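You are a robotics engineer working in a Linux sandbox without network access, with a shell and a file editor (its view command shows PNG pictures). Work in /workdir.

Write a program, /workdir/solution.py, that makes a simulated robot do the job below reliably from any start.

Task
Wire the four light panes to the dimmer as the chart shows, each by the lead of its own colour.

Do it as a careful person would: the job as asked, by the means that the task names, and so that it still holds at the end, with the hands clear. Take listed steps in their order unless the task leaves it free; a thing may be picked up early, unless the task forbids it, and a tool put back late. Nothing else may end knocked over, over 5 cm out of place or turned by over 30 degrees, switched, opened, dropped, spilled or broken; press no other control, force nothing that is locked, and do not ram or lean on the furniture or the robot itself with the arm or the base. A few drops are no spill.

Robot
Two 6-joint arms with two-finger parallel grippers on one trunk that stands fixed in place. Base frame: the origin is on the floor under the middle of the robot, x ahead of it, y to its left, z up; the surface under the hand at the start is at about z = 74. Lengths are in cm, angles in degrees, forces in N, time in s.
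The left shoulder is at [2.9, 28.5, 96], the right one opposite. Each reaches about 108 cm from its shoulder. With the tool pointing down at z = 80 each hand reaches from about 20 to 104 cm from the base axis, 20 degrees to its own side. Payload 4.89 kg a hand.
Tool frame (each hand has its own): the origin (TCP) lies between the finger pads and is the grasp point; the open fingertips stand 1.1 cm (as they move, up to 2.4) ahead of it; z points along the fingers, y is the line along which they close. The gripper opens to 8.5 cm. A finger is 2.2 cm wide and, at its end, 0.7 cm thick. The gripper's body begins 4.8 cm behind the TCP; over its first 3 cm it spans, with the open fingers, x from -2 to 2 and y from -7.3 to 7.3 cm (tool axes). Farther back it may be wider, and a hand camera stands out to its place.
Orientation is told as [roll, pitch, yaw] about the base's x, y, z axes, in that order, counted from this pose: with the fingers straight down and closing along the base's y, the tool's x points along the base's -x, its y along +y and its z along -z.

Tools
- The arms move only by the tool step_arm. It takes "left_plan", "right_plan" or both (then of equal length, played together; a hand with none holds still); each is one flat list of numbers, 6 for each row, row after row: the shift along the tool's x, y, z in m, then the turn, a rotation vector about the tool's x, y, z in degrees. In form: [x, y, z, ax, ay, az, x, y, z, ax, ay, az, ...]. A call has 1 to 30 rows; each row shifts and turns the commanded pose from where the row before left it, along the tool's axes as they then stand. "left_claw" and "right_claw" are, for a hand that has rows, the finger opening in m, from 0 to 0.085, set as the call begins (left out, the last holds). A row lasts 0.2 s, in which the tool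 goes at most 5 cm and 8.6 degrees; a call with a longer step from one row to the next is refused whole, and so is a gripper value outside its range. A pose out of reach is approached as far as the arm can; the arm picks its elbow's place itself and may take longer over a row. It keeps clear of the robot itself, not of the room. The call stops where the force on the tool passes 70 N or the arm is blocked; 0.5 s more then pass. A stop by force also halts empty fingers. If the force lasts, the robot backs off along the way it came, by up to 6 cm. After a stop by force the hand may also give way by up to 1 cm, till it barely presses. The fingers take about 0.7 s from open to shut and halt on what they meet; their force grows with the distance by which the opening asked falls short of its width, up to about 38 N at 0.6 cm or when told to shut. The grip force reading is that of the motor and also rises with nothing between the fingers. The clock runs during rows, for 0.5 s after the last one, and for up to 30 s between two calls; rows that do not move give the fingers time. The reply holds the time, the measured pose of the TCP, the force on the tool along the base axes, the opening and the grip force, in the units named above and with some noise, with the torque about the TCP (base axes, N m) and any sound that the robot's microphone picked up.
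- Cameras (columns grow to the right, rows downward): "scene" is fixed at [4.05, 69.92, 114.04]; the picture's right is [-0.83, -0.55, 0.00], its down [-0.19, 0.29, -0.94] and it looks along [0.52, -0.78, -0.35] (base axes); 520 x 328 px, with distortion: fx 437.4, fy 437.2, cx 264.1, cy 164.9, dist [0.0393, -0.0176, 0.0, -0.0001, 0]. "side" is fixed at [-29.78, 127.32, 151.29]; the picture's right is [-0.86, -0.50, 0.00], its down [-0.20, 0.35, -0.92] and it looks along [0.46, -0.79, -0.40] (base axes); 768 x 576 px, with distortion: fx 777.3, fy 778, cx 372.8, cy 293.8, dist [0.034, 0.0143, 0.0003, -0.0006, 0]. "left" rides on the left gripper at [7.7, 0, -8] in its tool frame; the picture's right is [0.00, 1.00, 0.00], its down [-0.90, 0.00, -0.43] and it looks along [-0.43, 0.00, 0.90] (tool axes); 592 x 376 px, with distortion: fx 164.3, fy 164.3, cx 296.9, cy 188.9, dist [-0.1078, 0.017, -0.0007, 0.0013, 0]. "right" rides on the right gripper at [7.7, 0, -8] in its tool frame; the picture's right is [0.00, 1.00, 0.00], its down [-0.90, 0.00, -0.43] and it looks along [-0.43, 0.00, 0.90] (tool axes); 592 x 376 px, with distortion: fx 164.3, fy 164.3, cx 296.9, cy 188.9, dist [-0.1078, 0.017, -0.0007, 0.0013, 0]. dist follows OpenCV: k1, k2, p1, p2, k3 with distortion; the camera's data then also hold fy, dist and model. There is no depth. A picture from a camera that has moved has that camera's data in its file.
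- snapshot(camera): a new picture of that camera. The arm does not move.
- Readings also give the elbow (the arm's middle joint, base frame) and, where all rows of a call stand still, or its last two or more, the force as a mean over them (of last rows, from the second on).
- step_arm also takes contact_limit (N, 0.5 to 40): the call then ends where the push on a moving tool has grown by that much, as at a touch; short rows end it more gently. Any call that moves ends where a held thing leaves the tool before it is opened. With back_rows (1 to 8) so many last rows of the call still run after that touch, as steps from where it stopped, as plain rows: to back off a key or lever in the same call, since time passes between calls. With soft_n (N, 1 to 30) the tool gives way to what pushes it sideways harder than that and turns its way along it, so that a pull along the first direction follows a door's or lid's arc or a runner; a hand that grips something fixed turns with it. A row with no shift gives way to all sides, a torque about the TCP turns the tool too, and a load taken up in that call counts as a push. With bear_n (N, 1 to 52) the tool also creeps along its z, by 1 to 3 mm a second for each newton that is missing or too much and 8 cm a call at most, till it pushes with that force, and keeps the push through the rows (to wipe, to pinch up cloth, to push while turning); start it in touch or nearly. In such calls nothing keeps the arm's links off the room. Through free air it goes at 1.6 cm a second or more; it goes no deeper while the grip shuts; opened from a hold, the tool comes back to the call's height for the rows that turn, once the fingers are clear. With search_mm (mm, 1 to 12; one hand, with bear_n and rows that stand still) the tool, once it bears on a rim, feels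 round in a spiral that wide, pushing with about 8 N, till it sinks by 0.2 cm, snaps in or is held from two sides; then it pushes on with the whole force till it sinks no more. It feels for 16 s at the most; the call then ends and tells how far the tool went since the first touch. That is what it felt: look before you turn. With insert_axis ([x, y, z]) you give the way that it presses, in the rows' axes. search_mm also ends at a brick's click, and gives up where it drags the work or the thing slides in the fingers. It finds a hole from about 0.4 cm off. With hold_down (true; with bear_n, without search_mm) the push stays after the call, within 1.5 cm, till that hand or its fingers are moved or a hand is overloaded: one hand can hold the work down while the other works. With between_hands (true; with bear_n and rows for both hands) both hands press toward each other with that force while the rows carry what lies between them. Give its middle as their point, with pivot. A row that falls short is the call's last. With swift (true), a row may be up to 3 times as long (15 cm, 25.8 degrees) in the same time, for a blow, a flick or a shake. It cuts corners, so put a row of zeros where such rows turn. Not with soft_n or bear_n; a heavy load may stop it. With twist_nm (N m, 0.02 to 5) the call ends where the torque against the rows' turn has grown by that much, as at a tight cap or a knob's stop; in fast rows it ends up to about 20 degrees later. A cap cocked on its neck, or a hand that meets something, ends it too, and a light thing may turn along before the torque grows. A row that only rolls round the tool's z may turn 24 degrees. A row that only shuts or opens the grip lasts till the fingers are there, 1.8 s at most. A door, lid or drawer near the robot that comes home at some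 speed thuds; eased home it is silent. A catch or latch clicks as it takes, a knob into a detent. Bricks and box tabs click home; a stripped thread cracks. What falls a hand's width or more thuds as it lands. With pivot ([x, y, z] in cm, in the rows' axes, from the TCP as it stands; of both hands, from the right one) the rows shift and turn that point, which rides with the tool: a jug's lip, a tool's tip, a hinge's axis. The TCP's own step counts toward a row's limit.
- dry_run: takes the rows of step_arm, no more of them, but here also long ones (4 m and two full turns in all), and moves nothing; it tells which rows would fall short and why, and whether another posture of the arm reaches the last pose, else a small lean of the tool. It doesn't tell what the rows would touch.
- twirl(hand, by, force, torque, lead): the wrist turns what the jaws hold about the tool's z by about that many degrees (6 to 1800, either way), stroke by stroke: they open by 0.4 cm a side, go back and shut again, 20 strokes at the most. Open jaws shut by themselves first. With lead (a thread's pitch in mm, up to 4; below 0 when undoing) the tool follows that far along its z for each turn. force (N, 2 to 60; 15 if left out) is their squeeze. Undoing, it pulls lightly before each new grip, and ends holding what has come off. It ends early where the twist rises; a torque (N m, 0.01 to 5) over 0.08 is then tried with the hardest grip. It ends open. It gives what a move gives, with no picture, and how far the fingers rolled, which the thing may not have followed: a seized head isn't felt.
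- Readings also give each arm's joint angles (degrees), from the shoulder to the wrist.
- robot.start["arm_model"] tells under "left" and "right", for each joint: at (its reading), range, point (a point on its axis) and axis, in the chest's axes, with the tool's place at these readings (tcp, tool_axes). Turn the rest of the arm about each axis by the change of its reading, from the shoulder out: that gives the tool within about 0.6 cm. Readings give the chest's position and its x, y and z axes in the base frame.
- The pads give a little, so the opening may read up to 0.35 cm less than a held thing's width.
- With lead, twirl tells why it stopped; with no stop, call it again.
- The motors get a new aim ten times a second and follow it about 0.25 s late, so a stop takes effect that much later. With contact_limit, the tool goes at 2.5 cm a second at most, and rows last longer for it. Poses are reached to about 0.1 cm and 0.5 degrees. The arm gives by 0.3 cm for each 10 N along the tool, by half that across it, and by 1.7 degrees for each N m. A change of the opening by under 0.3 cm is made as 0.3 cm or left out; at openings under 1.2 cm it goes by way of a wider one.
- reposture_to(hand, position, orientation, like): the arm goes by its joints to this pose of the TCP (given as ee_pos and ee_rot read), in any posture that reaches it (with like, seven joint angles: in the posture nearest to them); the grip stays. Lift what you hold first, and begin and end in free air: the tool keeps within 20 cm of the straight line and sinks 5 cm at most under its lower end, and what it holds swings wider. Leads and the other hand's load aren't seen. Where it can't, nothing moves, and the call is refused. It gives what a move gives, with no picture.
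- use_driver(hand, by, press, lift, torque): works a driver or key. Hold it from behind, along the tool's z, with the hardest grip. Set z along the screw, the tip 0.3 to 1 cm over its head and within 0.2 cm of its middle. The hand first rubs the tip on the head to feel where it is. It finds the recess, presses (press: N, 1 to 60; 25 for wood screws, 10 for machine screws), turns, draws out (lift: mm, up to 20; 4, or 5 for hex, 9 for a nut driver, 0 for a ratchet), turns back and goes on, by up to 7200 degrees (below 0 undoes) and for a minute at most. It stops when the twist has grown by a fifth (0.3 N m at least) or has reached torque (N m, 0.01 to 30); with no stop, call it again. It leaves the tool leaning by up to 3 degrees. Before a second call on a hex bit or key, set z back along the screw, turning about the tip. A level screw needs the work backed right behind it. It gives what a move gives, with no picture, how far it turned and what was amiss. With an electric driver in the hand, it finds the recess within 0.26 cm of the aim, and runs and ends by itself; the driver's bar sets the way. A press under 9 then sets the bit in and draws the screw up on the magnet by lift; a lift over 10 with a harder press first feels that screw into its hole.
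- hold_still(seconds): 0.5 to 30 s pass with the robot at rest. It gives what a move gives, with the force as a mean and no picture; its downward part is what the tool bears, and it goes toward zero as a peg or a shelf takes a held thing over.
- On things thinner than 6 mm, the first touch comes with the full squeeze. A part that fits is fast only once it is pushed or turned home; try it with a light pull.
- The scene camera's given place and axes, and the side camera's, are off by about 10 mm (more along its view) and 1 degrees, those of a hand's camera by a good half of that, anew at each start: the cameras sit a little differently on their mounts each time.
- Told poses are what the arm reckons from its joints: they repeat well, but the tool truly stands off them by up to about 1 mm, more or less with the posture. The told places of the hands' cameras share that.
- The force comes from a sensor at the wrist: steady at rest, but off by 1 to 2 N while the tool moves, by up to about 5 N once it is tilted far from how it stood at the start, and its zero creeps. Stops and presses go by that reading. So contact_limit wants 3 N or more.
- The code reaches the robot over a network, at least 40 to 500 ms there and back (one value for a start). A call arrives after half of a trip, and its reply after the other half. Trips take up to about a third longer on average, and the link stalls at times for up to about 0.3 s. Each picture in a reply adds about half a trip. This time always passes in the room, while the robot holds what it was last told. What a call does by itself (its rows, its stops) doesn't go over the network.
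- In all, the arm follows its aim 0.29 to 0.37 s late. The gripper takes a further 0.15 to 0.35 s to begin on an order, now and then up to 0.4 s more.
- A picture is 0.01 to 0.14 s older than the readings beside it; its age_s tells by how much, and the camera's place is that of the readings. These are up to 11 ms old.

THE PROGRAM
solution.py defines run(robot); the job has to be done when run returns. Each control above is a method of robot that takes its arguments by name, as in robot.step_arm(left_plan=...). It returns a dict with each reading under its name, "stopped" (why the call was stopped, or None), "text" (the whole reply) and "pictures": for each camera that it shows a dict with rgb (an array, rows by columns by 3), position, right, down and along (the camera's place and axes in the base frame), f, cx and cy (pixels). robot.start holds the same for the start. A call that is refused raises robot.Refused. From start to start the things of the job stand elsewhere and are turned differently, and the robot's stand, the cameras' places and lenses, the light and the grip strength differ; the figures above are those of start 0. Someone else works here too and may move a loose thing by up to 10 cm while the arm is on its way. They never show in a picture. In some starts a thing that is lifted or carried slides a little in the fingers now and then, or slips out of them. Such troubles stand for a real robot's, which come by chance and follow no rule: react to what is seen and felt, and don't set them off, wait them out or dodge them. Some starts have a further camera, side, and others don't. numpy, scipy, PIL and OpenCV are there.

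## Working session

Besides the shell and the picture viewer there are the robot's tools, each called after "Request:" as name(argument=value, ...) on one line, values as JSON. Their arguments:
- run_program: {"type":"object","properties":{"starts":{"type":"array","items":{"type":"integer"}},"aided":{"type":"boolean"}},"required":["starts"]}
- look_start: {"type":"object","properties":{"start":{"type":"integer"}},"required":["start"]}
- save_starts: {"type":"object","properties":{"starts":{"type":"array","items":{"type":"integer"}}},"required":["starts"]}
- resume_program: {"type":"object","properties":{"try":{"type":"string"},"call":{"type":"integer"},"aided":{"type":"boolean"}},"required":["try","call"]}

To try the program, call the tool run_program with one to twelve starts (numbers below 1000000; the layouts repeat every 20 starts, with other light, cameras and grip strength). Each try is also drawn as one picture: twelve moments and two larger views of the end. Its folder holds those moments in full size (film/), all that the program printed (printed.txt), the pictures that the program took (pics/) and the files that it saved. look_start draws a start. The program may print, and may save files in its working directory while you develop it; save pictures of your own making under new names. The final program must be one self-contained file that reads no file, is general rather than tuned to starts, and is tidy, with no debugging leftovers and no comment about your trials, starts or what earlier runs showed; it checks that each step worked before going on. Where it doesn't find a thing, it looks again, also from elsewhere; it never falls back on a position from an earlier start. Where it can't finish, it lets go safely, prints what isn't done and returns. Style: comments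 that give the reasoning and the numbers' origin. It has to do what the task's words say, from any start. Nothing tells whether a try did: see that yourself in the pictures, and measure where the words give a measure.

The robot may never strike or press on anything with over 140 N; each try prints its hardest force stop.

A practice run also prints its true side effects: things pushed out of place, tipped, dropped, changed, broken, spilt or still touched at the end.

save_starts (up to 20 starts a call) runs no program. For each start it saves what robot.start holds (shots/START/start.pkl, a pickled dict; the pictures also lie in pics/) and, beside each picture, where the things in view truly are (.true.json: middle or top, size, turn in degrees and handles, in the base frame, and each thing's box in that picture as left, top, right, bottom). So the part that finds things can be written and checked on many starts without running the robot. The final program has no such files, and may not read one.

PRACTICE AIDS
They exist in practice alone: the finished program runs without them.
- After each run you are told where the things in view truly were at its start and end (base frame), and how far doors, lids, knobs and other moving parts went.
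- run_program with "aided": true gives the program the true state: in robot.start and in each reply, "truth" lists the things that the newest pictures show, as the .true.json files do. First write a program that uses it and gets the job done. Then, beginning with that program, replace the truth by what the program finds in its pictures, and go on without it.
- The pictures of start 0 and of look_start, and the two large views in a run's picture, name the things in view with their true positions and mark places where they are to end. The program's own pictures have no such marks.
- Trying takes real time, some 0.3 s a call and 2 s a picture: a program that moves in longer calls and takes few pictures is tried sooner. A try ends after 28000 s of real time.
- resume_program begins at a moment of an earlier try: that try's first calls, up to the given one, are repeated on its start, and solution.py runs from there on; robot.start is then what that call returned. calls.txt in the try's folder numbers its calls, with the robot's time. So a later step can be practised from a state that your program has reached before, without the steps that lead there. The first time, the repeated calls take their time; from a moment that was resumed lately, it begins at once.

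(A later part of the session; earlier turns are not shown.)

```bash
cd /workdir && sed -n 250,440p src/h_job.py
```

```text
            follows = not grasp.by_cord or (shift @ unit(plug.heading) < -5 and shift @ unit(grasp.plug.heading) < 0)
            stays_on = plug.middle[0] > self.edge + EDGE_MARGIN and -shift[0] < spare
            if follows and clear > 10 and stays_on and self.among_leads(plug.middle) \
                    and all(np.linalg.norm(pose.place - socket) < length for socket, length in leashes):
                cost = miss(plug.middle) / 2 if miss else np.hypot(dx, dy) / 8
                clutter = max(cords.under(plug.middle, plug.heading, 4.0, 3.5))
                choices.append((cost + abs(turn) / 40 + clutter / 2, plug, pose))
        for _, plug, pose in sorted(choices, key=lambda choice: choice[0]):
            if room_for_grasp(self.arms, grasp.hand, self.boxes, pose, grasp.opening) > 0.5 \
                    and all(square_grasp(self.arms, self.boxes, plug, socket) for socket in self.open_sockets(colour)):
                yield pose

    # ---- handling a plug

    def take(self, grasp):
        """Look at the plug again on the way down, as it may have been moved, and shut the fingers on it."""
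        hand = grasp.hand
        self.tried.append(grasp)
        self.park(other_hand(hand))
        self.travel(hand, grasp.pose.shifted(8.5 * UP), grasp.opening)
        if grasp.blind:
            self.covered.discard(grasp.plug.colour)
        else:
            grasp = self.aim(grasp)
        if grasp.socket:
            self.move({hand: [grasp.pose.shifted(4 * UP)]}, rest=1, contact_limit=6)
            grasp = self.aim(grasp)
        above = grasp.pose.shifted(0.8 * UP)
        if self.move({hand: [above]}, rest=1, contact_limit=6):
            raise Trouble("something is in the way of the fingers")
        self.settle(hand, above)
        if self.move({hand: [grasp.pose]}, step=0.2, contact_limit=4):
            if not self.pose(hand).is_near(grasp.pose, 0.35):
                raise Trouble("the fingers did not get down to the plug")
            # A fingertip stands on a cord, and would pinch it against the table in shutting.
            self.move({hand: [self.pose(hand).shifted(0.15 * UP)]}, rest=1)
        self.shut_on(grasp)

    def aim(self, grasp):
        """The grasp again, from a new picture of its plug."""
        view, old = self.look(grasp.hand), grasp.plug
        plug = fit_plug(view, old.colour, old.middle, old.heading + np.arange(-12, 12.1, 1.5), 0.8, 0.05)
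        if plug.score < CLEAR_PLUG:
            self.covered.add(plug.colour)
            raise Trouble("the plug is covered, or not where it was")
        if not grasp.socket:
            return Grasp(plug, grasp.hand, grasp.pose.shifted(plug.middle - old.middle), grasp.opening, grasp.gaps)
        again = square_grasp(self.arms, self.boxes, plug, grasp.socket)
        if again is None or abs(again.pose.angles[2] - grasp.pose.angles[2]) > 45:
            raise Trouble("the plug cannot be taken squarely after all")
        return again

    def shut_on(self, grasp):
        """Shut the fingers, and open them again if they meet nothing, or a cord along with the plug."""
        self.grip(grasp.hand, 0.0)
        gap = self.gap(grasp.hand)
        if not grasp.gaps[0] < gap < grasp.gaps[1]:
            self.grip(grasp.hand, grasp.opening)
            raise Trouble(f"the fingers shut to {gap} cm, which is not the plug's width")
        self.held, self.pull = grasp, GENTLE_PULL

    def carry(self, hand, goal):
        """Travel with a plug, and give way if a cord pulls. Tilting the hand changes the force reading
        too, by 1 N in 9 degrees, so the way is cut into pieces that turn it no more than that."""
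        route, steps, first = self.route(hand, goal, 0.0), [self.pose(hand)], 0
        if route is None:
            raise Trouble(f"the {hand} hand has no free way")
        for pose in route:
            steps += steps[-1].towards(pose, 2.0)
        for last, pose in enumerate(steps):
            if pose is steps[-1] or np.linalg.norm((pose.angles - steps[first].angles) * [1, 1, 0.25]) > 7:
                if self.move({hand: steps[first + 1:last + 1]}, contact_limit=self.pull or GENTLE_PULL):
                    here = self.pose(hand).place
                    reached = min(range(first, last + 1), key=lambda k: np.linalg.norm(steps[k].place - here))
                    self.move({hand: steps[max(0, reached - 3):reached][::-1]}, contact_limit=10)
                    self.pull = 0.0
                    raise Trouble("a cord holds the hand back")
                first = last
        if self.gap(hand) < self.held.gaps[0] / 2:
            raise Trouble("the plug slipped out")

    def put_down(self, miss=None):
        """Lay the held plug on a free spot; if a cord does not let it get there, then right here or where it came from."""
        grasp, hand = self.held, self.held.hand
        free = list(itertools.islice(self.free_spots(grasp, miss), 1)) if self.pull else []
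        for spot in [*free, None, grasp.pose]:
            here = self.pose(hand)
            spot = spot or Pose([*here.place[:2], grasp.pose.place[2]], [*grasp.pose.angles[:2], here.angles[2]])
            if self.gap(hand) > grasp.gaps[0] / 2 and spot.place[0] > min(self.edge + EDGE_MARGIN, grasp.pose.place[0] - 1):
                try:
                    self.carry(hand, spot.shifted(1.2 * UP))
                except Trouble:
                    continue
                self.move({hand: [spot.shifted(0.1 * UP)]}, step=0.2, contact_limit=4)
                break
        self.held = None
        self.grip(hand, max(grasp.opening, self.gap(hand) + 1.0))

    def haul_in(self, colour):
        """A plug that is nowhere on the table may hang over its near edge: draw it up by the cord. Tells whether it did."""
        missing = len(self.open_sockets(colour)) > sum(plug.score > HALF_PLUG for plug in self.plugs[colour])
        found = runs_off(self.views[2:], colour, self.edge + EDGE_MARGIN) if missing else None
        if found is None:
            return False
        place, heading = found
        tips = np.array([*place[:2], max(GRASP_Z - FINGERTIP, place[2] - 1.5)])       # the cord in the middle of the pads
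        unseen = Plug(colour, place + 4 * unit(heading), heading, 0.0)
        choices = [(0.0, grasp) for grasp in both_hands_grasps(unseen, tips, 0, heading, 2 * OPENING, CORD_GAPS)]
        grasp = cheapest_grasp(self.arms, self.boxes, choices, self.tried)
        if grasp:
            self.take(grasp)
            self.put_down(lambda spot: -2 * spot[0])
        return bool(grasp)

    # ---- a box in the way

    def free_a_lead(self):
        """Draw a lead from under a box, and tell whether there was one. A cord cannot
        slide under a box, so what has been seen to lie free is not checked again."""
        while self.unchecked:
            box, colour = self.unchecked.pop(0)
            # The far camera sees too little of a cord in a box's shade.
            place = runs_under(min(self.views[2:], key=lambda view: np.linalg.norm(view.place - box.middle)), box, colour)
            if place is not None and self.draw_out(box, colour, place):
                return True
        return False

    def draw_out(self, box, colour, place):
        """A box that stands on a cord would be dragged along, so one hand sees to the box
        while the other draws the lead out. Tells whether there was room for both."""
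        helper = "left" if place[1] > self.boxes[0].middle[1] else "right"

        def help_for(grasp):
            balls = None if grasp.hand == helper else way_down(self.arms[grasp.hand], grasp.pose, grasp.opening)
            poses = [] if balls is None else helping_poses(box, place)
            opening = 0.0 if box.is_dimmer else FRAME_OPENING
            return next((pose for pose in poses if self.room(helper, pose, opening, balls) > 0.4), None)

        # The plug nearer to that place is on the strand that runs farther under the box.
        choices = [(cost + np.linalg.norm(plug.middle - place) / 5, grasp)
                   for plug in self.plugs[colour] if plug.score > CLEAR_PLUG
                   for cost, grasp in body_grasps(Cords(self.views, self.boxes, plug.middle, 7.0, plug), plug)
                   if help_for(grasp)]
        grasp = cheapest_grasp(self.arms, self.boxes, choices, self.tried)
        if grasp is None:
            return False
        self.take(grasp)
        self.pull = 0.0     # should the helper fail, the plug stays here
        pose = help_for(grasp)
        if box.is_dimmer:
            self.travel(helper, pose, 0.0, contact_limit=8)
            self.move({helper: [pose.shifted(1.3 * unit(box.yaw))]}, step=0.3, contact_limit=5)
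            self.pull = 12.0    # twice the friction under half of its weight
            aim = grasp.plug.middle - 12 * unit(box.yaw)        # straight away from the fingertips
            self.put_down(lambda spot: np.linalg.norm(spot - aim))
            self.park(helper)
        else:
            self.lift_screen(helper, box, pose)
            self.pull = GENTLE_PULL
            self.put_down(lambda spot: -np.linalg.norm(spot - place))       # the farther away, the more cord comes out
        return True

    def lift_screen(self, hand, screen, pose):
        """Take a screen by its frame and raise it by a few cords' thickness."""
        self.travel(hand, pose.at_height(OVER_SCREENS_Z), FRAME_OPENING)
        self.lifter = hand
        if self.move({hand: [pose]}, rest=1, contact_limit=5):
            raise Trouble("the screen's frame is not where it was expected")
        self.grip(hand, 0.0)
        if abs(self.gap(hand) - FRAME_THICKNESS) > 0.5:
            raise Trouble("the fingers did not take the screen's frame")
        # The foot's weight lies in front of the frame, so the foot swings back by some 0.15 cm; the hand makes up for that.
        self.move({hand: [pose.shifted(1.4 * UP - 0.15 * unit(screen.yaw))]}, step=0.3, rest=2)
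        if self.force(hand)[2] > -6:        # half of its weight
            raise Trouble("the screen did not come up")

    def make_way(self, box, index):
        """If a screen's frame leaves the hand no room at this socket, set the screen a little back and aside.
        Tells whether it did. Two such shifts in all keep it well within 5 cm of its place."""
        hand = plugging_hand(box, index)
        arm = self.arms[hand]
        way = way_in(arm, box, index, arm.side * max(ROLLS))
        for screen in self.boxes[1:]:
            if screen is not box and way is not None and room_to_boxes(way, [screen]) < 0.4 and self.shifts < 2:
                self.park(other_hand(hand))
                for pose in helping_poses(screen, None):
                    if self.room(hand, pose, FRAME_OPENING) > 0.4:
                        self.shifts += 1
                        self.lift_screen(hand, screen, pose)
                        away = 1.3 * unit(screen.yaw) + arm.side * 1.0 * unit(screen.yaw + 90)
                        self.move({hand: [self.pose(hand).shifted(away)]}, step=0.3, contact_limit=5)
```

```bash
cd /workdir && cat src/a_head.py src/e_arm.py src/f_rig.py
```

```text
"""Wire four light panes to a dimmer with two arms.

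The hand cameras find the socket rings and are calibrated on them; the chart
gives the order of the colours. Each plug is then picked off the table and
pushed into its socket by one hand while the other hand holds the box down.
Lengths are in cm, angles in degrees and forces in N, all in the base frame
unless said otherwise.
"""
import collections
import contextlib
import functools
import itertools

import cv2
import numpy as np
from scipy.optimize import least_squares
from scipy.spatial.transform import Rotation

HANDS = ("left", "right")
UP = np.array([0.0, 0.0, 1.0])

# The things of the job, measured on their pictures and by touch.
TABLE_Z = 74.0
SOCKET_HEIGHT = 4.27            # every socket's middle above the table
BOX_HEIGHT, BOX_DEPTH = 6.6, 9.0    # the dimmer, and the foot of a screen
FRAME_HEIGHT, FRAME_FROM, FRAME_THICKNESS = 19.8, 5.6, 1.4      # a screen's frame: its top; its front behind the foot's
DIMMER_WIDTH, SCREEN_WIDTH = 19.6, 21.6
DIMMER_PITCH, SCREEN_PITCH = 4.6, 10.2      # from one socket to the next
PLUG_RADIUS, BODY_LENGTH, PIN_LENGTH, RELIEF_LENGTH = 0.55, 2.6, 1.4, 1.0

# Hue (degrees in the chroma plane, the table counting as white) and usual chroma of the four colours.
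COLOURS = {"red": (28.0, 0.30), "amber": (60.0, 0.28), "green": (167.0, 0.20), "blue": (-105.0, 0.30)}


def unit(degrees):
    """The level unit vector with this heading."""
    return np.array([np.cos(np.radians(degrees)), np.sin(np.radians(degrees)), 0.0])


def wrap(degrees):
    return (degrees + 180.0) % 360.0 - 180.0


def attitude(roll, pitch, yaw):
    """The tool's axes (columns) for an orientation as the robot tells it."""
    return Rotation.from_euler("xyz", [roll, pitch, yaw], degrees=True).as_matrix() @ np.diag([-1.0, 1.0, -1.0])


# ---------------------------------------------------------------- the arms and the room they need

FINGERTIP = 2.41        # how far the nearly shut fingers reach past the TCP, found by touching the table
OPENING = 2.2           # 0.55 cm of play on each side of a plug, and little room for a cord to get between
TRAVEL_Z = TABLE_Z + 11.0           # the fingertips pass 2 cm over the boxes' feet, and 4 over seated plugs
OVER_SCREENS_Z = TABLE_Z + 25.0     # and here 3 cm over the screens' frames


class Pose:
    """A place of the TCP with its orientation as [roll, pitch, yaw]. The yaw may pass 180, which
    says which way round the wrist is wound."""

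    def __init__(self, place, angles):
        self.place, self.angles = np.array(place, float), np.array(angles, float)
        self.axes = attitude(*self.angles)

    def shifted(self, shift):
        return Pose(self.place + shift, self.angles)

    def at_height(self, z):
        return Pose([*self.place[:2], z], self.angles)

    def is_near(self, other, distance):
        return np.linalg.norm(other.place - self.place) < distance and np.abs(other.angles - self.angles).max() < 6

    def row_to(self, other):
        """The row of step_arm that leads to the other pose."""
        turn = Rotation.from_matrix(self.axes.T @ other.axes).as_rotvec(degrees=True)
        return (self.axes.T @ (other.place - self.place) / 100).tolist() + turn.tolist()

    def towards(self, other, step=4.0):
        """Even steps to the other pose, within a row's limits of 5 cm and 8.6 degrees."""
        shift, turn = other.place - self.place, other.angles - self.angles
        count = max(1, int(np.ceil(max(np.linalg.norm(shift) / step, np.abs(turn).sum() / 8.0))))
        return [Pose(self.place + shift * k / count, self.angles + turn * k / count) for k in range(1, count + 1)]


@functools.lru_cache(maxsize=None)
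def hand_balls(opening):
    """Balls (x, y, z, radius; tool axes) that fill the hand, after its outline in the fixed cameras' pictures."""
    balls = []
    for x, side in itertools.product((-1, 1), (-1, 1)):
        for back in (0.45, 1.3, 2.2, 3.2):      # the pads
            balls.append((0.7 * x, side * (opening / 2 + 0.3 + 0.15 * back), FINGERTIP - back, 0.45))
        for back, span, follows in ((4.5, 3.2, 1), (5.4, 4.3, 1), (6.6, 5.1, 0.7), (7.6, 5.9, 0.5),
                                    (8.6, 6.6, 0.2), (10.2, 5.8, 0)):       # outer links, at an opening of 2
            balls.append((0.55 * x, side * (span - 0.9 + follows * (opening - 2) / 2), FINGERTIP - back, 0.9))
        for back, follows in ((4.7, 1.0), (6.0, 0.7), (7.3, 0.4), (8.8, 0.1)):      # the broad inner links
            balls.append((1.3 * x, side * (1.4 + follows * opening / 2), FINGERTIP - back, 0.75))
    balls += [(*(1.9 * unit(angle)[:2]), -9.4, 2.1) for angle in range(0, 360, 45)]      # the round body
    balls += [(0.0, 0.0, z, 4.0) for z in (-12.0, -14.5, -17.0, -19.5)]
    balls += [(x, y, -9.5, 2.3) for x in (6.0, 8.4) for y in (-1.0, 1.0)]       # the camera
    balls += [(-4.3, y, z, 2.3) for y in (-1.2, 1.2) for z in (-9.3, -12.0)]      # the block opposite it
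    return np.array(balls)


class Arm:
    """One arm's shape: a turning base, two long links in an upright plane, and an offset wrist."""

    def __init__(self, hand, start):
        model = start["arm_model"][hand]
        in_base = np.array(start["chest position"]) + np.array(model["point"] + [model["tcp"]]) @ start["chest axes"]
        self.base, shoulder, _, elbow, wrist_1, wrist_2, _, tcp = in_base
        self.side = 1.0 if hand == "left" else -1.0
        across, tool_z = np.array(model["axis"][1]), np.array(model["tool_axes"][2])

        def in_plane(link):
            return np.linalg.norm(link - (link @ across) * across)

        self.upper, self.fore = in_plane(elbow - shoulder), in_plane(wrist_1 - elbow)
        self.offset = abs((wrist_2 - self.base) @ across)
        self.tool = (tcp - wrist_2) @ tool_z
        self.wrist = np.linalg.norm(tcp - self.tool * tool_z - wrist_2)
        # Out to its own side and up, where the other arm can work under it.
        self.parked = Pose([36, 38 * self.side, TABLE_Z + 44], [0, 0, 0])
        self.parked_balls = self.balls(self.parked, OPENING)

    def balls(self, pose, opening):
        """Balls that fill the hand, the wrist and the forearm at this pose; None if it is out of reach."""
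        centre = pose.place - self.tool * pose.axes[:, 2]
        dx, dy, _ = centre - self.base
        if np.hypot(dx, dy) < self.offset + 6:
            return None
        heading = np.degrees(np.arctan2(dy, dx) + self.side * np.arcsin(self.offset / np.hypot(dx, dy)))
        ahead, across = unit(heading), unit(heading + 90)
        link = np.cross(pose.axes[:, 2], across)
        link /= np.linalg.norm(link)
        wrist_2 = centre - self.wrist * link
        wrist_1 = wrist_2 + self.side * self.offset * across
        out, up = (wrist_1 - self.base) @ ahead, wrist_1[2] - self.base[2]
        span = np.hypot(out, up)
        # The last joint stops at 175 degrees. The yaw tells which of its turns is meant.
        roll = np.degrees(np.arctan2(np.cross(link, pose.axes[:, 0]) @ pose.axes[:, 2], -link @ pose.axes[:, 0]))
        roll += 360 * np.round((pose.angles[2] - heading - roll) / 360)
        if not 16 < span < self.upper + self.fore - 1.0 or abs(roll) > 171:
            return None
        rise = np.arctan2(up, out) + np.arccos((self.upper ** 2 + span ** 2 - self.fore ** 2) / (2 * self.upper * span))
        elbow = self.base + self.upper * (np.cos(rise) * ahead + np.sin(rise) * UP)
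        hand = hand_balls(round(opening, 1)).copy()
        hand[:, :3] = pose.place + hand[:, :3] @ pose.axes.T
        housings = [centre, wrist_2, (wrist_1 + wrist_2) / 2, *np.linspace(wrist_1, elbow, 6)]
        return np.vstack([hand, np.column_stack([housings, np.full(len(housings), 5.5)])])


def room_to_blocks(balls, origin, yaw, blocks):
    """The least distance from these balls to blocks. A block is two corners, each told as: behind
    the origin, to its left, above the table."""
    local = (balls[:, :3] - [*origin[:2], TABLE_Z]) @ np.array([unit(yaw), unit(yaw + 90), UP]).T
    return min((np.linalg.norm(np.maximum(np.maximum(low - local, local - high), 0), axis=1) - balls[:, 3]).min()
               for low, high in blocks)


def room_to_boxes(balls, boxes):
    """The least distance from these balls to the boxes and their plugs, the chart behind them and the wall on the right."""
    room = np.inf
    for box in boxes:
        blocks = [((0, -box.width / 2, -9), (BOX_DEPTH, box.width / 2, BOX_HEIGHT))]
        if box.is_dimmer:
            beyond = [((13, -32, -9), (60, 32, 10)), ((18, -32, -9), (60, 32, 36)), ((-90, -99, -9), (60, -62, 99))]
            room = min(room, room_to_blocks(balls, box.middle, 0.0, beyond))
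        else:
            blocks += [((FRAME_FROM, -box.width / 2, -9), (FRAME_FROM + FRAME_THICKNESS, box.width / 2, FRAME_HEIGHT))]
        blocks += [((-BODY_LENGTH - RELIEF_LENGTH, box.offsets[index] - PLUG_RADIUS, SOCKET_HEIGHT - PLUG_RADIUS),
                    (0, box.offsets[index] + PLUG_RADIUS, SOCKET_HEIGHT + PLUG_RADIUS)) for index in box.plugged]
        room = min(room, room_to_blocks(balls, box.middle, box.yaw, blocks))
    return room


def room_between(balls, others):
    distances = np.linalg.norm(balls[:, None, :3] - others[None, :, :3], axis=-1)
    return (distances - balls[:, None, 3] - others[None, :, 3]).min()


# ---------------------------------------------------------------- moving

class Trouble(Exception):
    """A step did not work."""


class Rig:
    """The robot, with what is known of the room that it has to keep clear of."""

    def __init__(self, robot):
        self.robot, self.reading = robot, robot.start
        self.arms = {hand: Arm(hand, robot.start) for hand in HANDS}
        self.cameras = {hand: Camera() for hand in HANDS}
        self.boxes = []

    def pose(self, hand):
        roll, pitch, yaw = self.reading[hand + "_ee_rot"]
        joints = self.reading[hand + "_joint angles"]
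        # The first and last joints make the yaw; the two arms are mirror images.
        yaw += 360 * round((self.arms[hand].side * (joints[-1] - joints[0]) - yaw) / 360)
        return Pose(self.reading[hand + "_ee_pos"], [roll, pitch, yaw])

    def gap(self, hand):
        return self.reading[hand + "_finger_gap"]

    def force(self, hand):
        return np.array(self.reading[hand + "_contact_force"])

    def heard(self, sound):
        return any(line.startswith("heard") and sound in line for line in self.reading["text"].splitlines())

    def look(self, hand):
        return View(self.robot.snapshot(camera=hand)["pictures"][hand], self.cameras[hand])

    def move(self, routes, opening=None, step=4.0, rest=0, **options):
        """Take each hand named straight through its list of poses, then rest for some rows.
        Gives why the robot stopped early, or None."""
        paths = {}
        for hand, route in routes.items():
            paths[hand] = [self.pose(hand)]
            for pose in route:
                paths[hand] += paths[hand][-1].towards(pose, step)
        count = max(map(len, paths.values())) - 1 + rest
        for first in range(0, count, 30):
            orders = dict(options)
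            parts = {hand: (path + path[-1:] * count)[first:min(first + 30, count) + 1] for hand, path in paths.items()}
            for hand, part in parts.items():
                orders[hand + "_plan"] = [value for a, b in zip(part, part[1:]) for value in a.row_to(b)]
                if opening is not None:
                    orders[hand + "_claw"] = opening / 100
            try:
                self.reading = self.robot.step_arm(**orders)
            except self.robot.Refused as refusal:
                raise Trouble(f"a move was refused: {refusal}") from refusal
            if self.reading["stopped"]:
                return self.reading["stopped"]
            # A load bends the arm by up to 2 cm; more than that means that it could not follow.
            if not all(self.pose(hand).is_near(part[-1], 3.0) for hand, part in parts.items()):
                return "the arm fell short"
        return None

    def grip(self, hand, opening):
        # One row at rest lasts until the fingers are there.
        self.move({hand: []}, opening, rest=1)

    def settle(self, hand, pose):
        """A long move may miss by two millimetres, a short one by half a millimetre."""
        if np.linalg.norm(self.pose(hand).place - pose.place) > 0.1:
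            self.move({hand: [pose]}, rest=1, contact_limit=8)

    def room(self, hand, pose, opening, other=None):
        """The room left round an arm at this pose, with the other arm's balls as given or as it stands."""
        balls = self.arms[hand].balls(pose, opening)
        if balls is None:
            return -np.inf
        if other is None:
            mate = other_hand(hand)
            other = self.arms[mate].balls(self.pose(mate), self.gap(mate))
        return min(room_to_boxes(balls, self.boxes), np.inf if other is None else room_between(balls, other) - 0.3)

    def route(self, hand, goal, opening):
        """A way to the goal that stays above the leads and clear of the boxes and the other arm, or None.
        The first that is about as roomy as its ends is taken, failing that the roomiest."""
        start = self.pose(hand)
        opening = max(opening, self.gap(hand))
        if self.room(hand, goal, opening) < 0:
            return None
        best = (0.1, None)
        # A way straight up or down needs no height.
        lowest = TABLE_Z if start.at_height(goal.place[2]).is_near(goal, 1.0) else TRAVEL_Z
        for height, back in ((lowest, 0), (TRAVEL_Z, 7), (TRAVEL_Z + 6, 7), (OVER_SCREENS_Z, 0), (OVER_SCREENS_Z, 9),
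                             (OVER_SCREENS_Z, -6), (TRAVEL_Z, 16), (OVER_SCREENS_Z + 10, 12)):
            first, last = (pose.at_height(max(pose.place[2], height)) for pose in (start, goal))
            route = [first, first.shifted([-back, 0, 0]), last.shifted([-back, 0, 0]), last, goal]
            route = [b for a, b in zip([start] + route, route) if np.linalg.norm(b.place - a.place) > 0.01 or b is goal]
            steps = [start] + [pose for a, b in zip([start] + route, route) for pose in a.towards(b, 2.0)]
            # The arm may stand a hair beyond the limits that plans keep to; that must not hold it there.
            rooms = list(itertools.dropwhile(np.isinf, (self.room(hand, pose, opening) for pose in steps)))
            if min(rooms) >= min(1.2, rooms[0], rooms[-1]) - 0.3:
                return route
            best = max(best, (min(rooms), route), key=lambda choice: choice[0])
        return best[1]

    def travel(self, hand, goal, opening=None, **options):
        """Go to the goal by a free way and come to rest there."""
        route = self.route(hand, goal, opening or 0.0)
        if route is None:
            raise Trouble(f"the {hand} hand has no free way")
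        stopped = self.move({hand: route}, opening, rest=1, **options)
        if stopped or not self.pose(hand).is_near(goal, 1.0):
            raise Trouble(f"the {hand} hand did not arrive: {stopped}")


def other_hand(hand):
    return HANDS[1 - HANDS.index(hand)]
```

```bash
cd /workdir && cat src/d_plugs.py
```

```text
# ---------------------------------------------------------------- plugs and the chart

# How well things fit a plug's outline: a plug in plain view by over 0.85; one that is partly covered,
# two cords side by side, or a brass nut, by under 0.8.
HALF_PLUG, CLEAR_PLUG, SURE_PLUG = 0.5, 0.8, 0.9


class Plug:
    """A loose plug: the middle of its body, and the heading of its pin."""

    def __init__(self, colour, middle, heading, score):
        self.colour, self.middle, self.heading, self.score = colour, middle, heading, score


def plug_outline(view, middle, heading, step):
    """A plug's coloured parts as this camera sees them, laid into the level plane through its axis."""
    along, aside = np.meshgrid(np.arange(-3.0, 2.61, step), np.arange(-1.3, 1.31, step), indexing="ij")
    sight = view.place - middle
    slant_along, slant_aside = sight @ unit(heading) / sight[2], sight @ unit(heading + 90) / sight[2]
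    outline = np.zeros(along.shape, np.float32)
    rear = -BODY_LENGTH / 2
    for start, end, radius in ((rear, -rear, PLUG_RADIUS), (rear - RELIEF_LENGTH, rear, 0.3), (-9.0, rear, 0.15)):
        # The sight line is within `radius` of the axis between the heights mid - half and mid + half.
        k = 1 + slant_aside ** 2
        mid, half = -aside * slant_aside / k, np.sqrt(np.maximum(radius ** 2 * k - aside ** 2, 0)) / k
        at, spread = along + mid * slant_along, half * abs(slant_along)
        outline[(half > 0) & (at + spread > start) & (at - spread < end)] = 1
    pixel = np.linalg.norm(sight) / view.picture["f"]
    return cv2.GaussianBlur(outline, (0, 0), 0.8 * pixel / step)


def fit_plug(view, colour, middle, headings, reach, step=0.1):
    """The plug that best explains the picture within `reach` of `middle`, with one of these headings."""
    best = Plug(colour, middle, 0.0, 0.0)
    n = int(round(reach / step))
    for heading in headings:
        outline = plug_outline(view, middle, heading, step)
        along, aside = np.meshgrid(-3.0 + step * np.arange(-n, outline.shape[0] + n),
                                   -1.3 + step * np.arange(-n, outline.shape[1] + n), indexing="ij")
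        pixels = view.project(middle + along[..., None] * unit(heading) + aside[..., None] * unit(heading + 90))
        patch = view.sample(view.feature(colour), pixels)
        # The shape has to agree, and there must be about a plug's worth of colour; a cord has a third of it.
        amount = cv2.matchTemplate(patch, outline, cv2.TM_CCORR) / (outline ** 2).sum()
        fit = cv2.matchTemplate(patch, outline, cv2.TM_CCOEFF_NORMED) * np.minimum(amount / 0.45, 1)
        i, j = np.unravel_index(np.argmax(fit), fit.shape)
        if fit[i, j] > best.score:
            place = middle + step * ((i - n) * unit(heading) + (j - n) * unit(heading + 90))
            best = Plug(colour, place, wrap(heading), float(fit[i, j]))
    return best


def hidden_by_boxes(view, points, boxes):
    """Which of these points near the table lie in or behind a box or a seated plug, as the camera sees it."""
    hidden = np.zeros(points.shape[:-1], bool)
    sight = view.place - points
    sight = sight / sight[..., 2:]
    for box in boxes:
        blocks = [(-0.1, BOX_DEPTH + 25, 0.0, box.width / 2, height) for height in (0.0, 2.0, 4.0, 6.0)]
        blocks += [(-BODY_LENGTH - RELIEF_LENGTH, 0.0, box.offsets[index], 0.8, SOCKET_HEIGHT - PLUG_RADIUS)
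                   for index in box.plugged]
        for front, back, left, half_width, height in blocks:
            local = points + height * sight - box.at(0.0, left)
            behind, aside = local @ unit(box.yaw), local @ unit(box.yaw + 90)
            hidden |= (behind > front) & (behind < back) & (np.abs(aside) < half_width)
    return hidden


def find_plugs(view, colour, boxes):
    """All that may be a loose plug of this colour, as far from the camera as a plug is some pixels wide."""
    step = 0.15
    x, y = np.meshgrid(*(np.arange(c - 36, c + 36, step) for c in view.place[:2]), indexing="ij")
    points = np.stack([x, y, np.full_like(x, TABLE_Z + PLUG_RADIUS)], -1)
    pixels = view.project(points)
    usable = view.shows(pixels, View.FREE_ROWS + 15) & ~hidden_by_boxes(view, points, boxes)
    # Blurring by a plug's radius leaves a plug much stronger than a cord.
    thick = cv2.GaussianBlur(view.sample(view.feature(colour), pixels) * usable, (0, 0), PLUG_RADIUS / step)
    peaks = np.argwhere((thick == cv2.dilate(thick, np.ones((11, 11)))) & (thick > max(0.2, 0.55 * thick.max())))
    plugs = []
    for i, j in sorted(peaks, key=lambda peak: -thick[tuple(peak)])[:8]:
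        plug = fit_plug(view, colour, points[i, j], np.arange(0, 360, 12), 0.9)
        plug = fit_plug(view, colour, plug.middle, plug.heading + np.arange(-9, 10, 1.5), 0.25, 0.05)
        if plug.score > 0.4:
            plugs.append(plug)
    return distinct(plugs)


def distinct(plugs):
    """The plugs by falling score, without the weaker of two at one place."""
    kept = []
    for plug in sorted(plugs, key=lambda p: -p.score):
        if all(np.linalg.norm(plug.middle - other.middle) > 1.3 for other in kept):
            kept.append(plug)
    return kept


def loose_plugs(views, colour, boxes):
    """The plugs of this colour that lie on the table, the clearest first. A cord that hangs near a camera
    may look as thick as a plug, but another camera then sees nothing at that place on the table."""
    plugs = []
    for view in views:
        for plug in find_plugs(view, colour, boxes):
            fits = [fit_plug(other, colour, plug.middle, [plug.heading], 0.5) for other in views
                    if other.shows(other.project(plug.middle)) and not hidden_by_boxes(other, plug.middle, boxes)]
            if len(fits) > 1:
                middle, score = np.mean([fit.middle for fit in fits], axis=0), np.mean([fit.score for fit in fits])
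                plugs.append(Plug(colour, middle, plug.heading, score))
    return distinct(plugs)


def plug_in_socket(view, box, index, colour):
    """Whether this picture shows a plug of this colour in the socket, be it home or part way in."""
    # From 1.5 to 2.5 cm in front of the socket there is the plug's body in either case.
    points = np.array([[box.at(-out, box.offsets[index] + aside) for out in (1.5, 2.0, 2.5)] for aside in (-0.3, 0, 0.3)])
    # A plug there gives over 0.47, the wood behind an empty socket under 0.35.
    return np.median(view.sample(view.feature(colour), view.project(points))) > 0.42


def runs_under(view, box, colour):
    """Where a cord of this colour crosses the table right up to the box's front, or None."""
    half = box.width / 2 + 0.2
    out, left = np.meshgrid(np.arange(0.4, 2.0, 0.15), np.arange(-half, half + 0.1, 0.1), indexing="ij")
    points = box.at(-out[..., None], left[..., None], 0.15 - SOCKET_HEIGHT)
    strip = view.sample(cv2.dilate(view.feature(colour), np.ones((2, 2))), view.project(points) + 0.5)
    # Each line along the front has to meet it. A cord gives over 0.24, bare table under 0.12.
    return points[0, strip[0].argmax()] if strip.max(1).min() > 0.17 else None


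def near_edge(view):
    """The x of the table's near edge, where this picture from above turns dark all along a line.
    If it shows no such line, the table reaches at least as far as the picture does."""
    x, y = np.meshgrid(np.arange(44.0, 10.0, -0.25), np.arange(-25.0, 25.0, 0.5), indexing="ij")
    pixels = view.project(np.stack([x, y, np.full_like(x, TABLE_Z)], -1))
    shown = view.shows(pixels).all(1)
    light = view.sample(view.feature("white"), pixels)[shown]
    # Within 1.5 cm the light falls by over 0.5 at the edge, and by under 0.2 at a shadow's rim.
    fall = np.median(light[:-6] - light[6:], axis=1)
    return x[shown, 0][fall.argmax() + 3 if fall.max() > 0.3 else -1]


def runs_off(views, colour, x):
    """Where a cord of this colour passes this x on its way towards the robot, as (place, heading), or None.
    Straight pieces of 4 cm are tried, also above the table: a cord arches before it bends over an edge."""
    y, z = (grid.ravel() for grid in np.meshgrid(np.arange(-48.0, 48.0, 0.1), np.arange(0.15, SOCKET_HEIGHT, 0.2)))
    middles = np.stack([np.full_like(y, x), y, TABLE_Z + z], -1)
    best = (0.18, None)     # a cord gives over 0.24 in both pictures, anything else under 0.12
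    for heading in range(120, 241, 5):
        points = middles[:, None] + np.arange(-2.0, 2.1, 0.5)[:, None] * unit(heading)
        seen = np.min([view.sample(view.feature(colour), view.project(points)).mean(1) for view in views], axis=0)
        if seen.max() > best[0]:
            best = (seen.max(), (middles[seen.argmax()], heading))
    return best[1]


class Cords:
    """The cords within `reach` of `centre`, but for the end of `plug`, as maps: those on the table and those
    above it. A point in space holds a cord only if all the pictures show one there."""

    STEP = 0.15

    def __init__(self, views, boxes, centre, reach, plug=None):
        self.corner = centre[:2] - reach
        span = np.arange(0, 2 * reach, self.STEP)
        heights = np.arange(0.15, SOCKET_HEIGHT + 0.3, 0.3)     # no cord hangs higher than the sockets
        z, x, y = np.meshgrid(TABLE_Z + heights, self.corner[0] + span, self.corner[1] + span, indexing="ij")
        points = np.stack([x, y, z], -1).reshape(-1, len(span), 3)
        witnesses, denied = np.zeros(points.shape[:2], int), np.zeros(points.shape[:2], bool)
        votes = {colour: witnesses.copy() for colour in COLOURS}
        for view in views:
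            pixels, sight = view.project(points), view.place - points
            # A picture tells nothing where a box is in the line of sight: the wood passes for red or amber.
            behind = points - sight * (points[..., 2:] - TABLE_Z) / sight[..., 2:]
            tells = view.shows(pixels) & ~hidden_by_boxes(view, behind, boxes)
            # Widening the cords by a pixel allows for the cameras' errors.
            seen = {colour: view.sample(cv2.dilate(view.feature(colour), np.ones((2, 2))), pixels + 0.5) > 0.22
                    for colour in COLOURS}
            witnesses += tells
            denied |= tells & ~np.any(list(seen.values()), axis=0)
            if plug:
                across = np.cross(sight, unit(plug.heading))
                off_axis = np.abs(((points - plug.middle) * across).sum(-1))
                own = off_axis < (PLUG_RADIUS + 0.4) * np.linalg.norm(across, axis=-1)
            for colour in COLOURS:
                # A plug's rim may take a near hue.
                if plug and abs(wrap(COLOURS[colour][0] - COLOURS[plug.colour][0])) < 45:
                    seen[colour] &= ~own
                votes[colour] += tells & seen[colour]
        # In some of the pictures another cord may lie in front, so the colour goes by the majority.
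        filled = {colour: (~denied & (2 * count > witnesses)).reshape(z.shape) for colour, count in votes.items()}
        self.places = np.stack([x[0], y[0]], -1)
        self.low = {colour: cells[0] for colour, cells in filled.items()}
        # One picture alone cannot tell heights; and seen from two, a cord on the table blurs up to about 1 cm.
        witnesses = witnesses.reshape(z.shape)
        self.high = {colour: (cells & (witnesses > 1))[heights > 1.0].any(0) for colour, cells in filled.items()}
        self.all = {colour: cells[0] | (cells & (witnesses > 2)).any(0) for colour, cells in filled.items()}

    def under(self, place, yaw, half_length, half_width, but=None):
        """About how many cm of cord lie on the table in this rectangle, and how many hang over it; but for one colour."""
        along, aside = np.meshgrid(np.arange(-half_length, half_length, 0.1), np.arange(-half_width, half_width, 0.1))
        points = place[:2] + along[..., None] * unit(yaw)[:2] + aside[..., None] * unit(yaw + 90)[:2]
        i, j = np.clip(np.round((points - self.corner) / self.STEP).astype(int), 0, len(self.places) - 1).T
        covered = (np.any([cells[i, j] for colour, cells in layer.items() if colour != but], axis=0)
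                   for layer in (self.low, self.high))
        return [cells.sum() * 0.1 ** 2 / 0.6 for cells in covered]      # a cord maps 0.6 cm wide

    def lengths_from(self, plug, gap):
        """For each place, how far it is from this plug along its cord, whose map may have gaps this wide."""
        width = 2 * round(gap / self.STEP / 2) + 1
        way = cv2.dilate(self.all[plug.colour].astype(np.uint8), np.ones((width, width))) > 0
        reached = np.linalg.norm(self.places - plug.middle[:2], axis=-1) < 2.4      # the plug itself
        lengths = np.where(reached, 0.0, np.inf)
        for far in np.arange(2.4, 14.0, self.STEP):
            front = (cv2.dilate(reached.astype(np.uint8), np.ones((3, 3))) > 0) & way & ~reached
            lengths[front], reached = far, reached | front
        return lengths

    def stretches(self, plug):
        """Places where the cord that leaves this plug lies on the table, each as (middle, heading towards
        the plug, length of cord to the plug, scatter in cm about a straight line)."""
        own = self.all[plug.colour]
        # A cord that crosses leaves a gap of 1 cm in the map, one that runs alongside a longer one.
        for gap in (1.0, 2.2, 3.5):
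            places, lengths = self.places[own], self.lengths_from(plug, gap)[own]
            if np.any((6 < lengths) & (lengths < 12)):
                break
        for place, far in zip(places[::12], lengths[::12]):
            near = np.linalg.norm(places - place, axis=1) < 1.8
            if 3.4 < far < 12 and near.sum() > 40:
                middle = places[near].mean(0)
                spreads, directions = np.linalg.eigh(np.cov(places[near].T))
                dx, dy = directions[:, 1] * np.sign((places[near][np.argmin(lengths[near])] - middle) @ directions[:, 1])
                yield np.array([*middle, TABLE_Z]), np.degrees(np.arctan2(dy, dx)), far, np.sqrt(spreads[0])


def read_chart(view, dimmer):
    """The colours for the dimmer's sockets 1 to 4, or None. The chart's rows name these sockets in
    turn, and each has a patch of its colour: four patches in an evenly spaced column."""
    step = 0.15
    up, left = np.meshgrid(np.arange(38.0, -4.0, -step), np.arange(36.0, -36.0, -step), indexing="ij")
    # The chart stands some 24 cm behind the dimmer's front; the limits below allow for a third more or less.
    pixels = view.project(dimmer.middle + np.stack([np.full_like(up, 24.0), left, up], -1))
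    patches = []
    for colour in COLOURS:
        mask = ((view.sample(view.feature(colour), pixels) > 0.45) & view.shows(pixels)).astype(np.uint8)
        _, _, stats, centres = cv2.connectedComponentsWithStats(cv2.morphologyEx(mask, cv2.MORPH_OPEN, np.ones((9, 9))))
        patches.append([(colour, step * centre) for size, centre in zip(step * stats[1:, 2:4], centres[1:])
                        if size.max() < 5.0])
    best = (0.7, None)
    for column in itertools.product(*(found[:8] for found in patches)):
        column = sorted(column, key=lambda patch: patch[1][1])
        steps = np.diff([centre for _, centre in column], axis=0)
        drift, pitch = steps.mean(0)
        unevenness = np.abs(steps - steps.mean(0)).max()
        if 2.5 < pitch < 7.0 and abs(drift) < pitch / 2 and unevenness < best[0]:
            best = (unevenness, [colour for colour, _ in column])
    return best[1]
```

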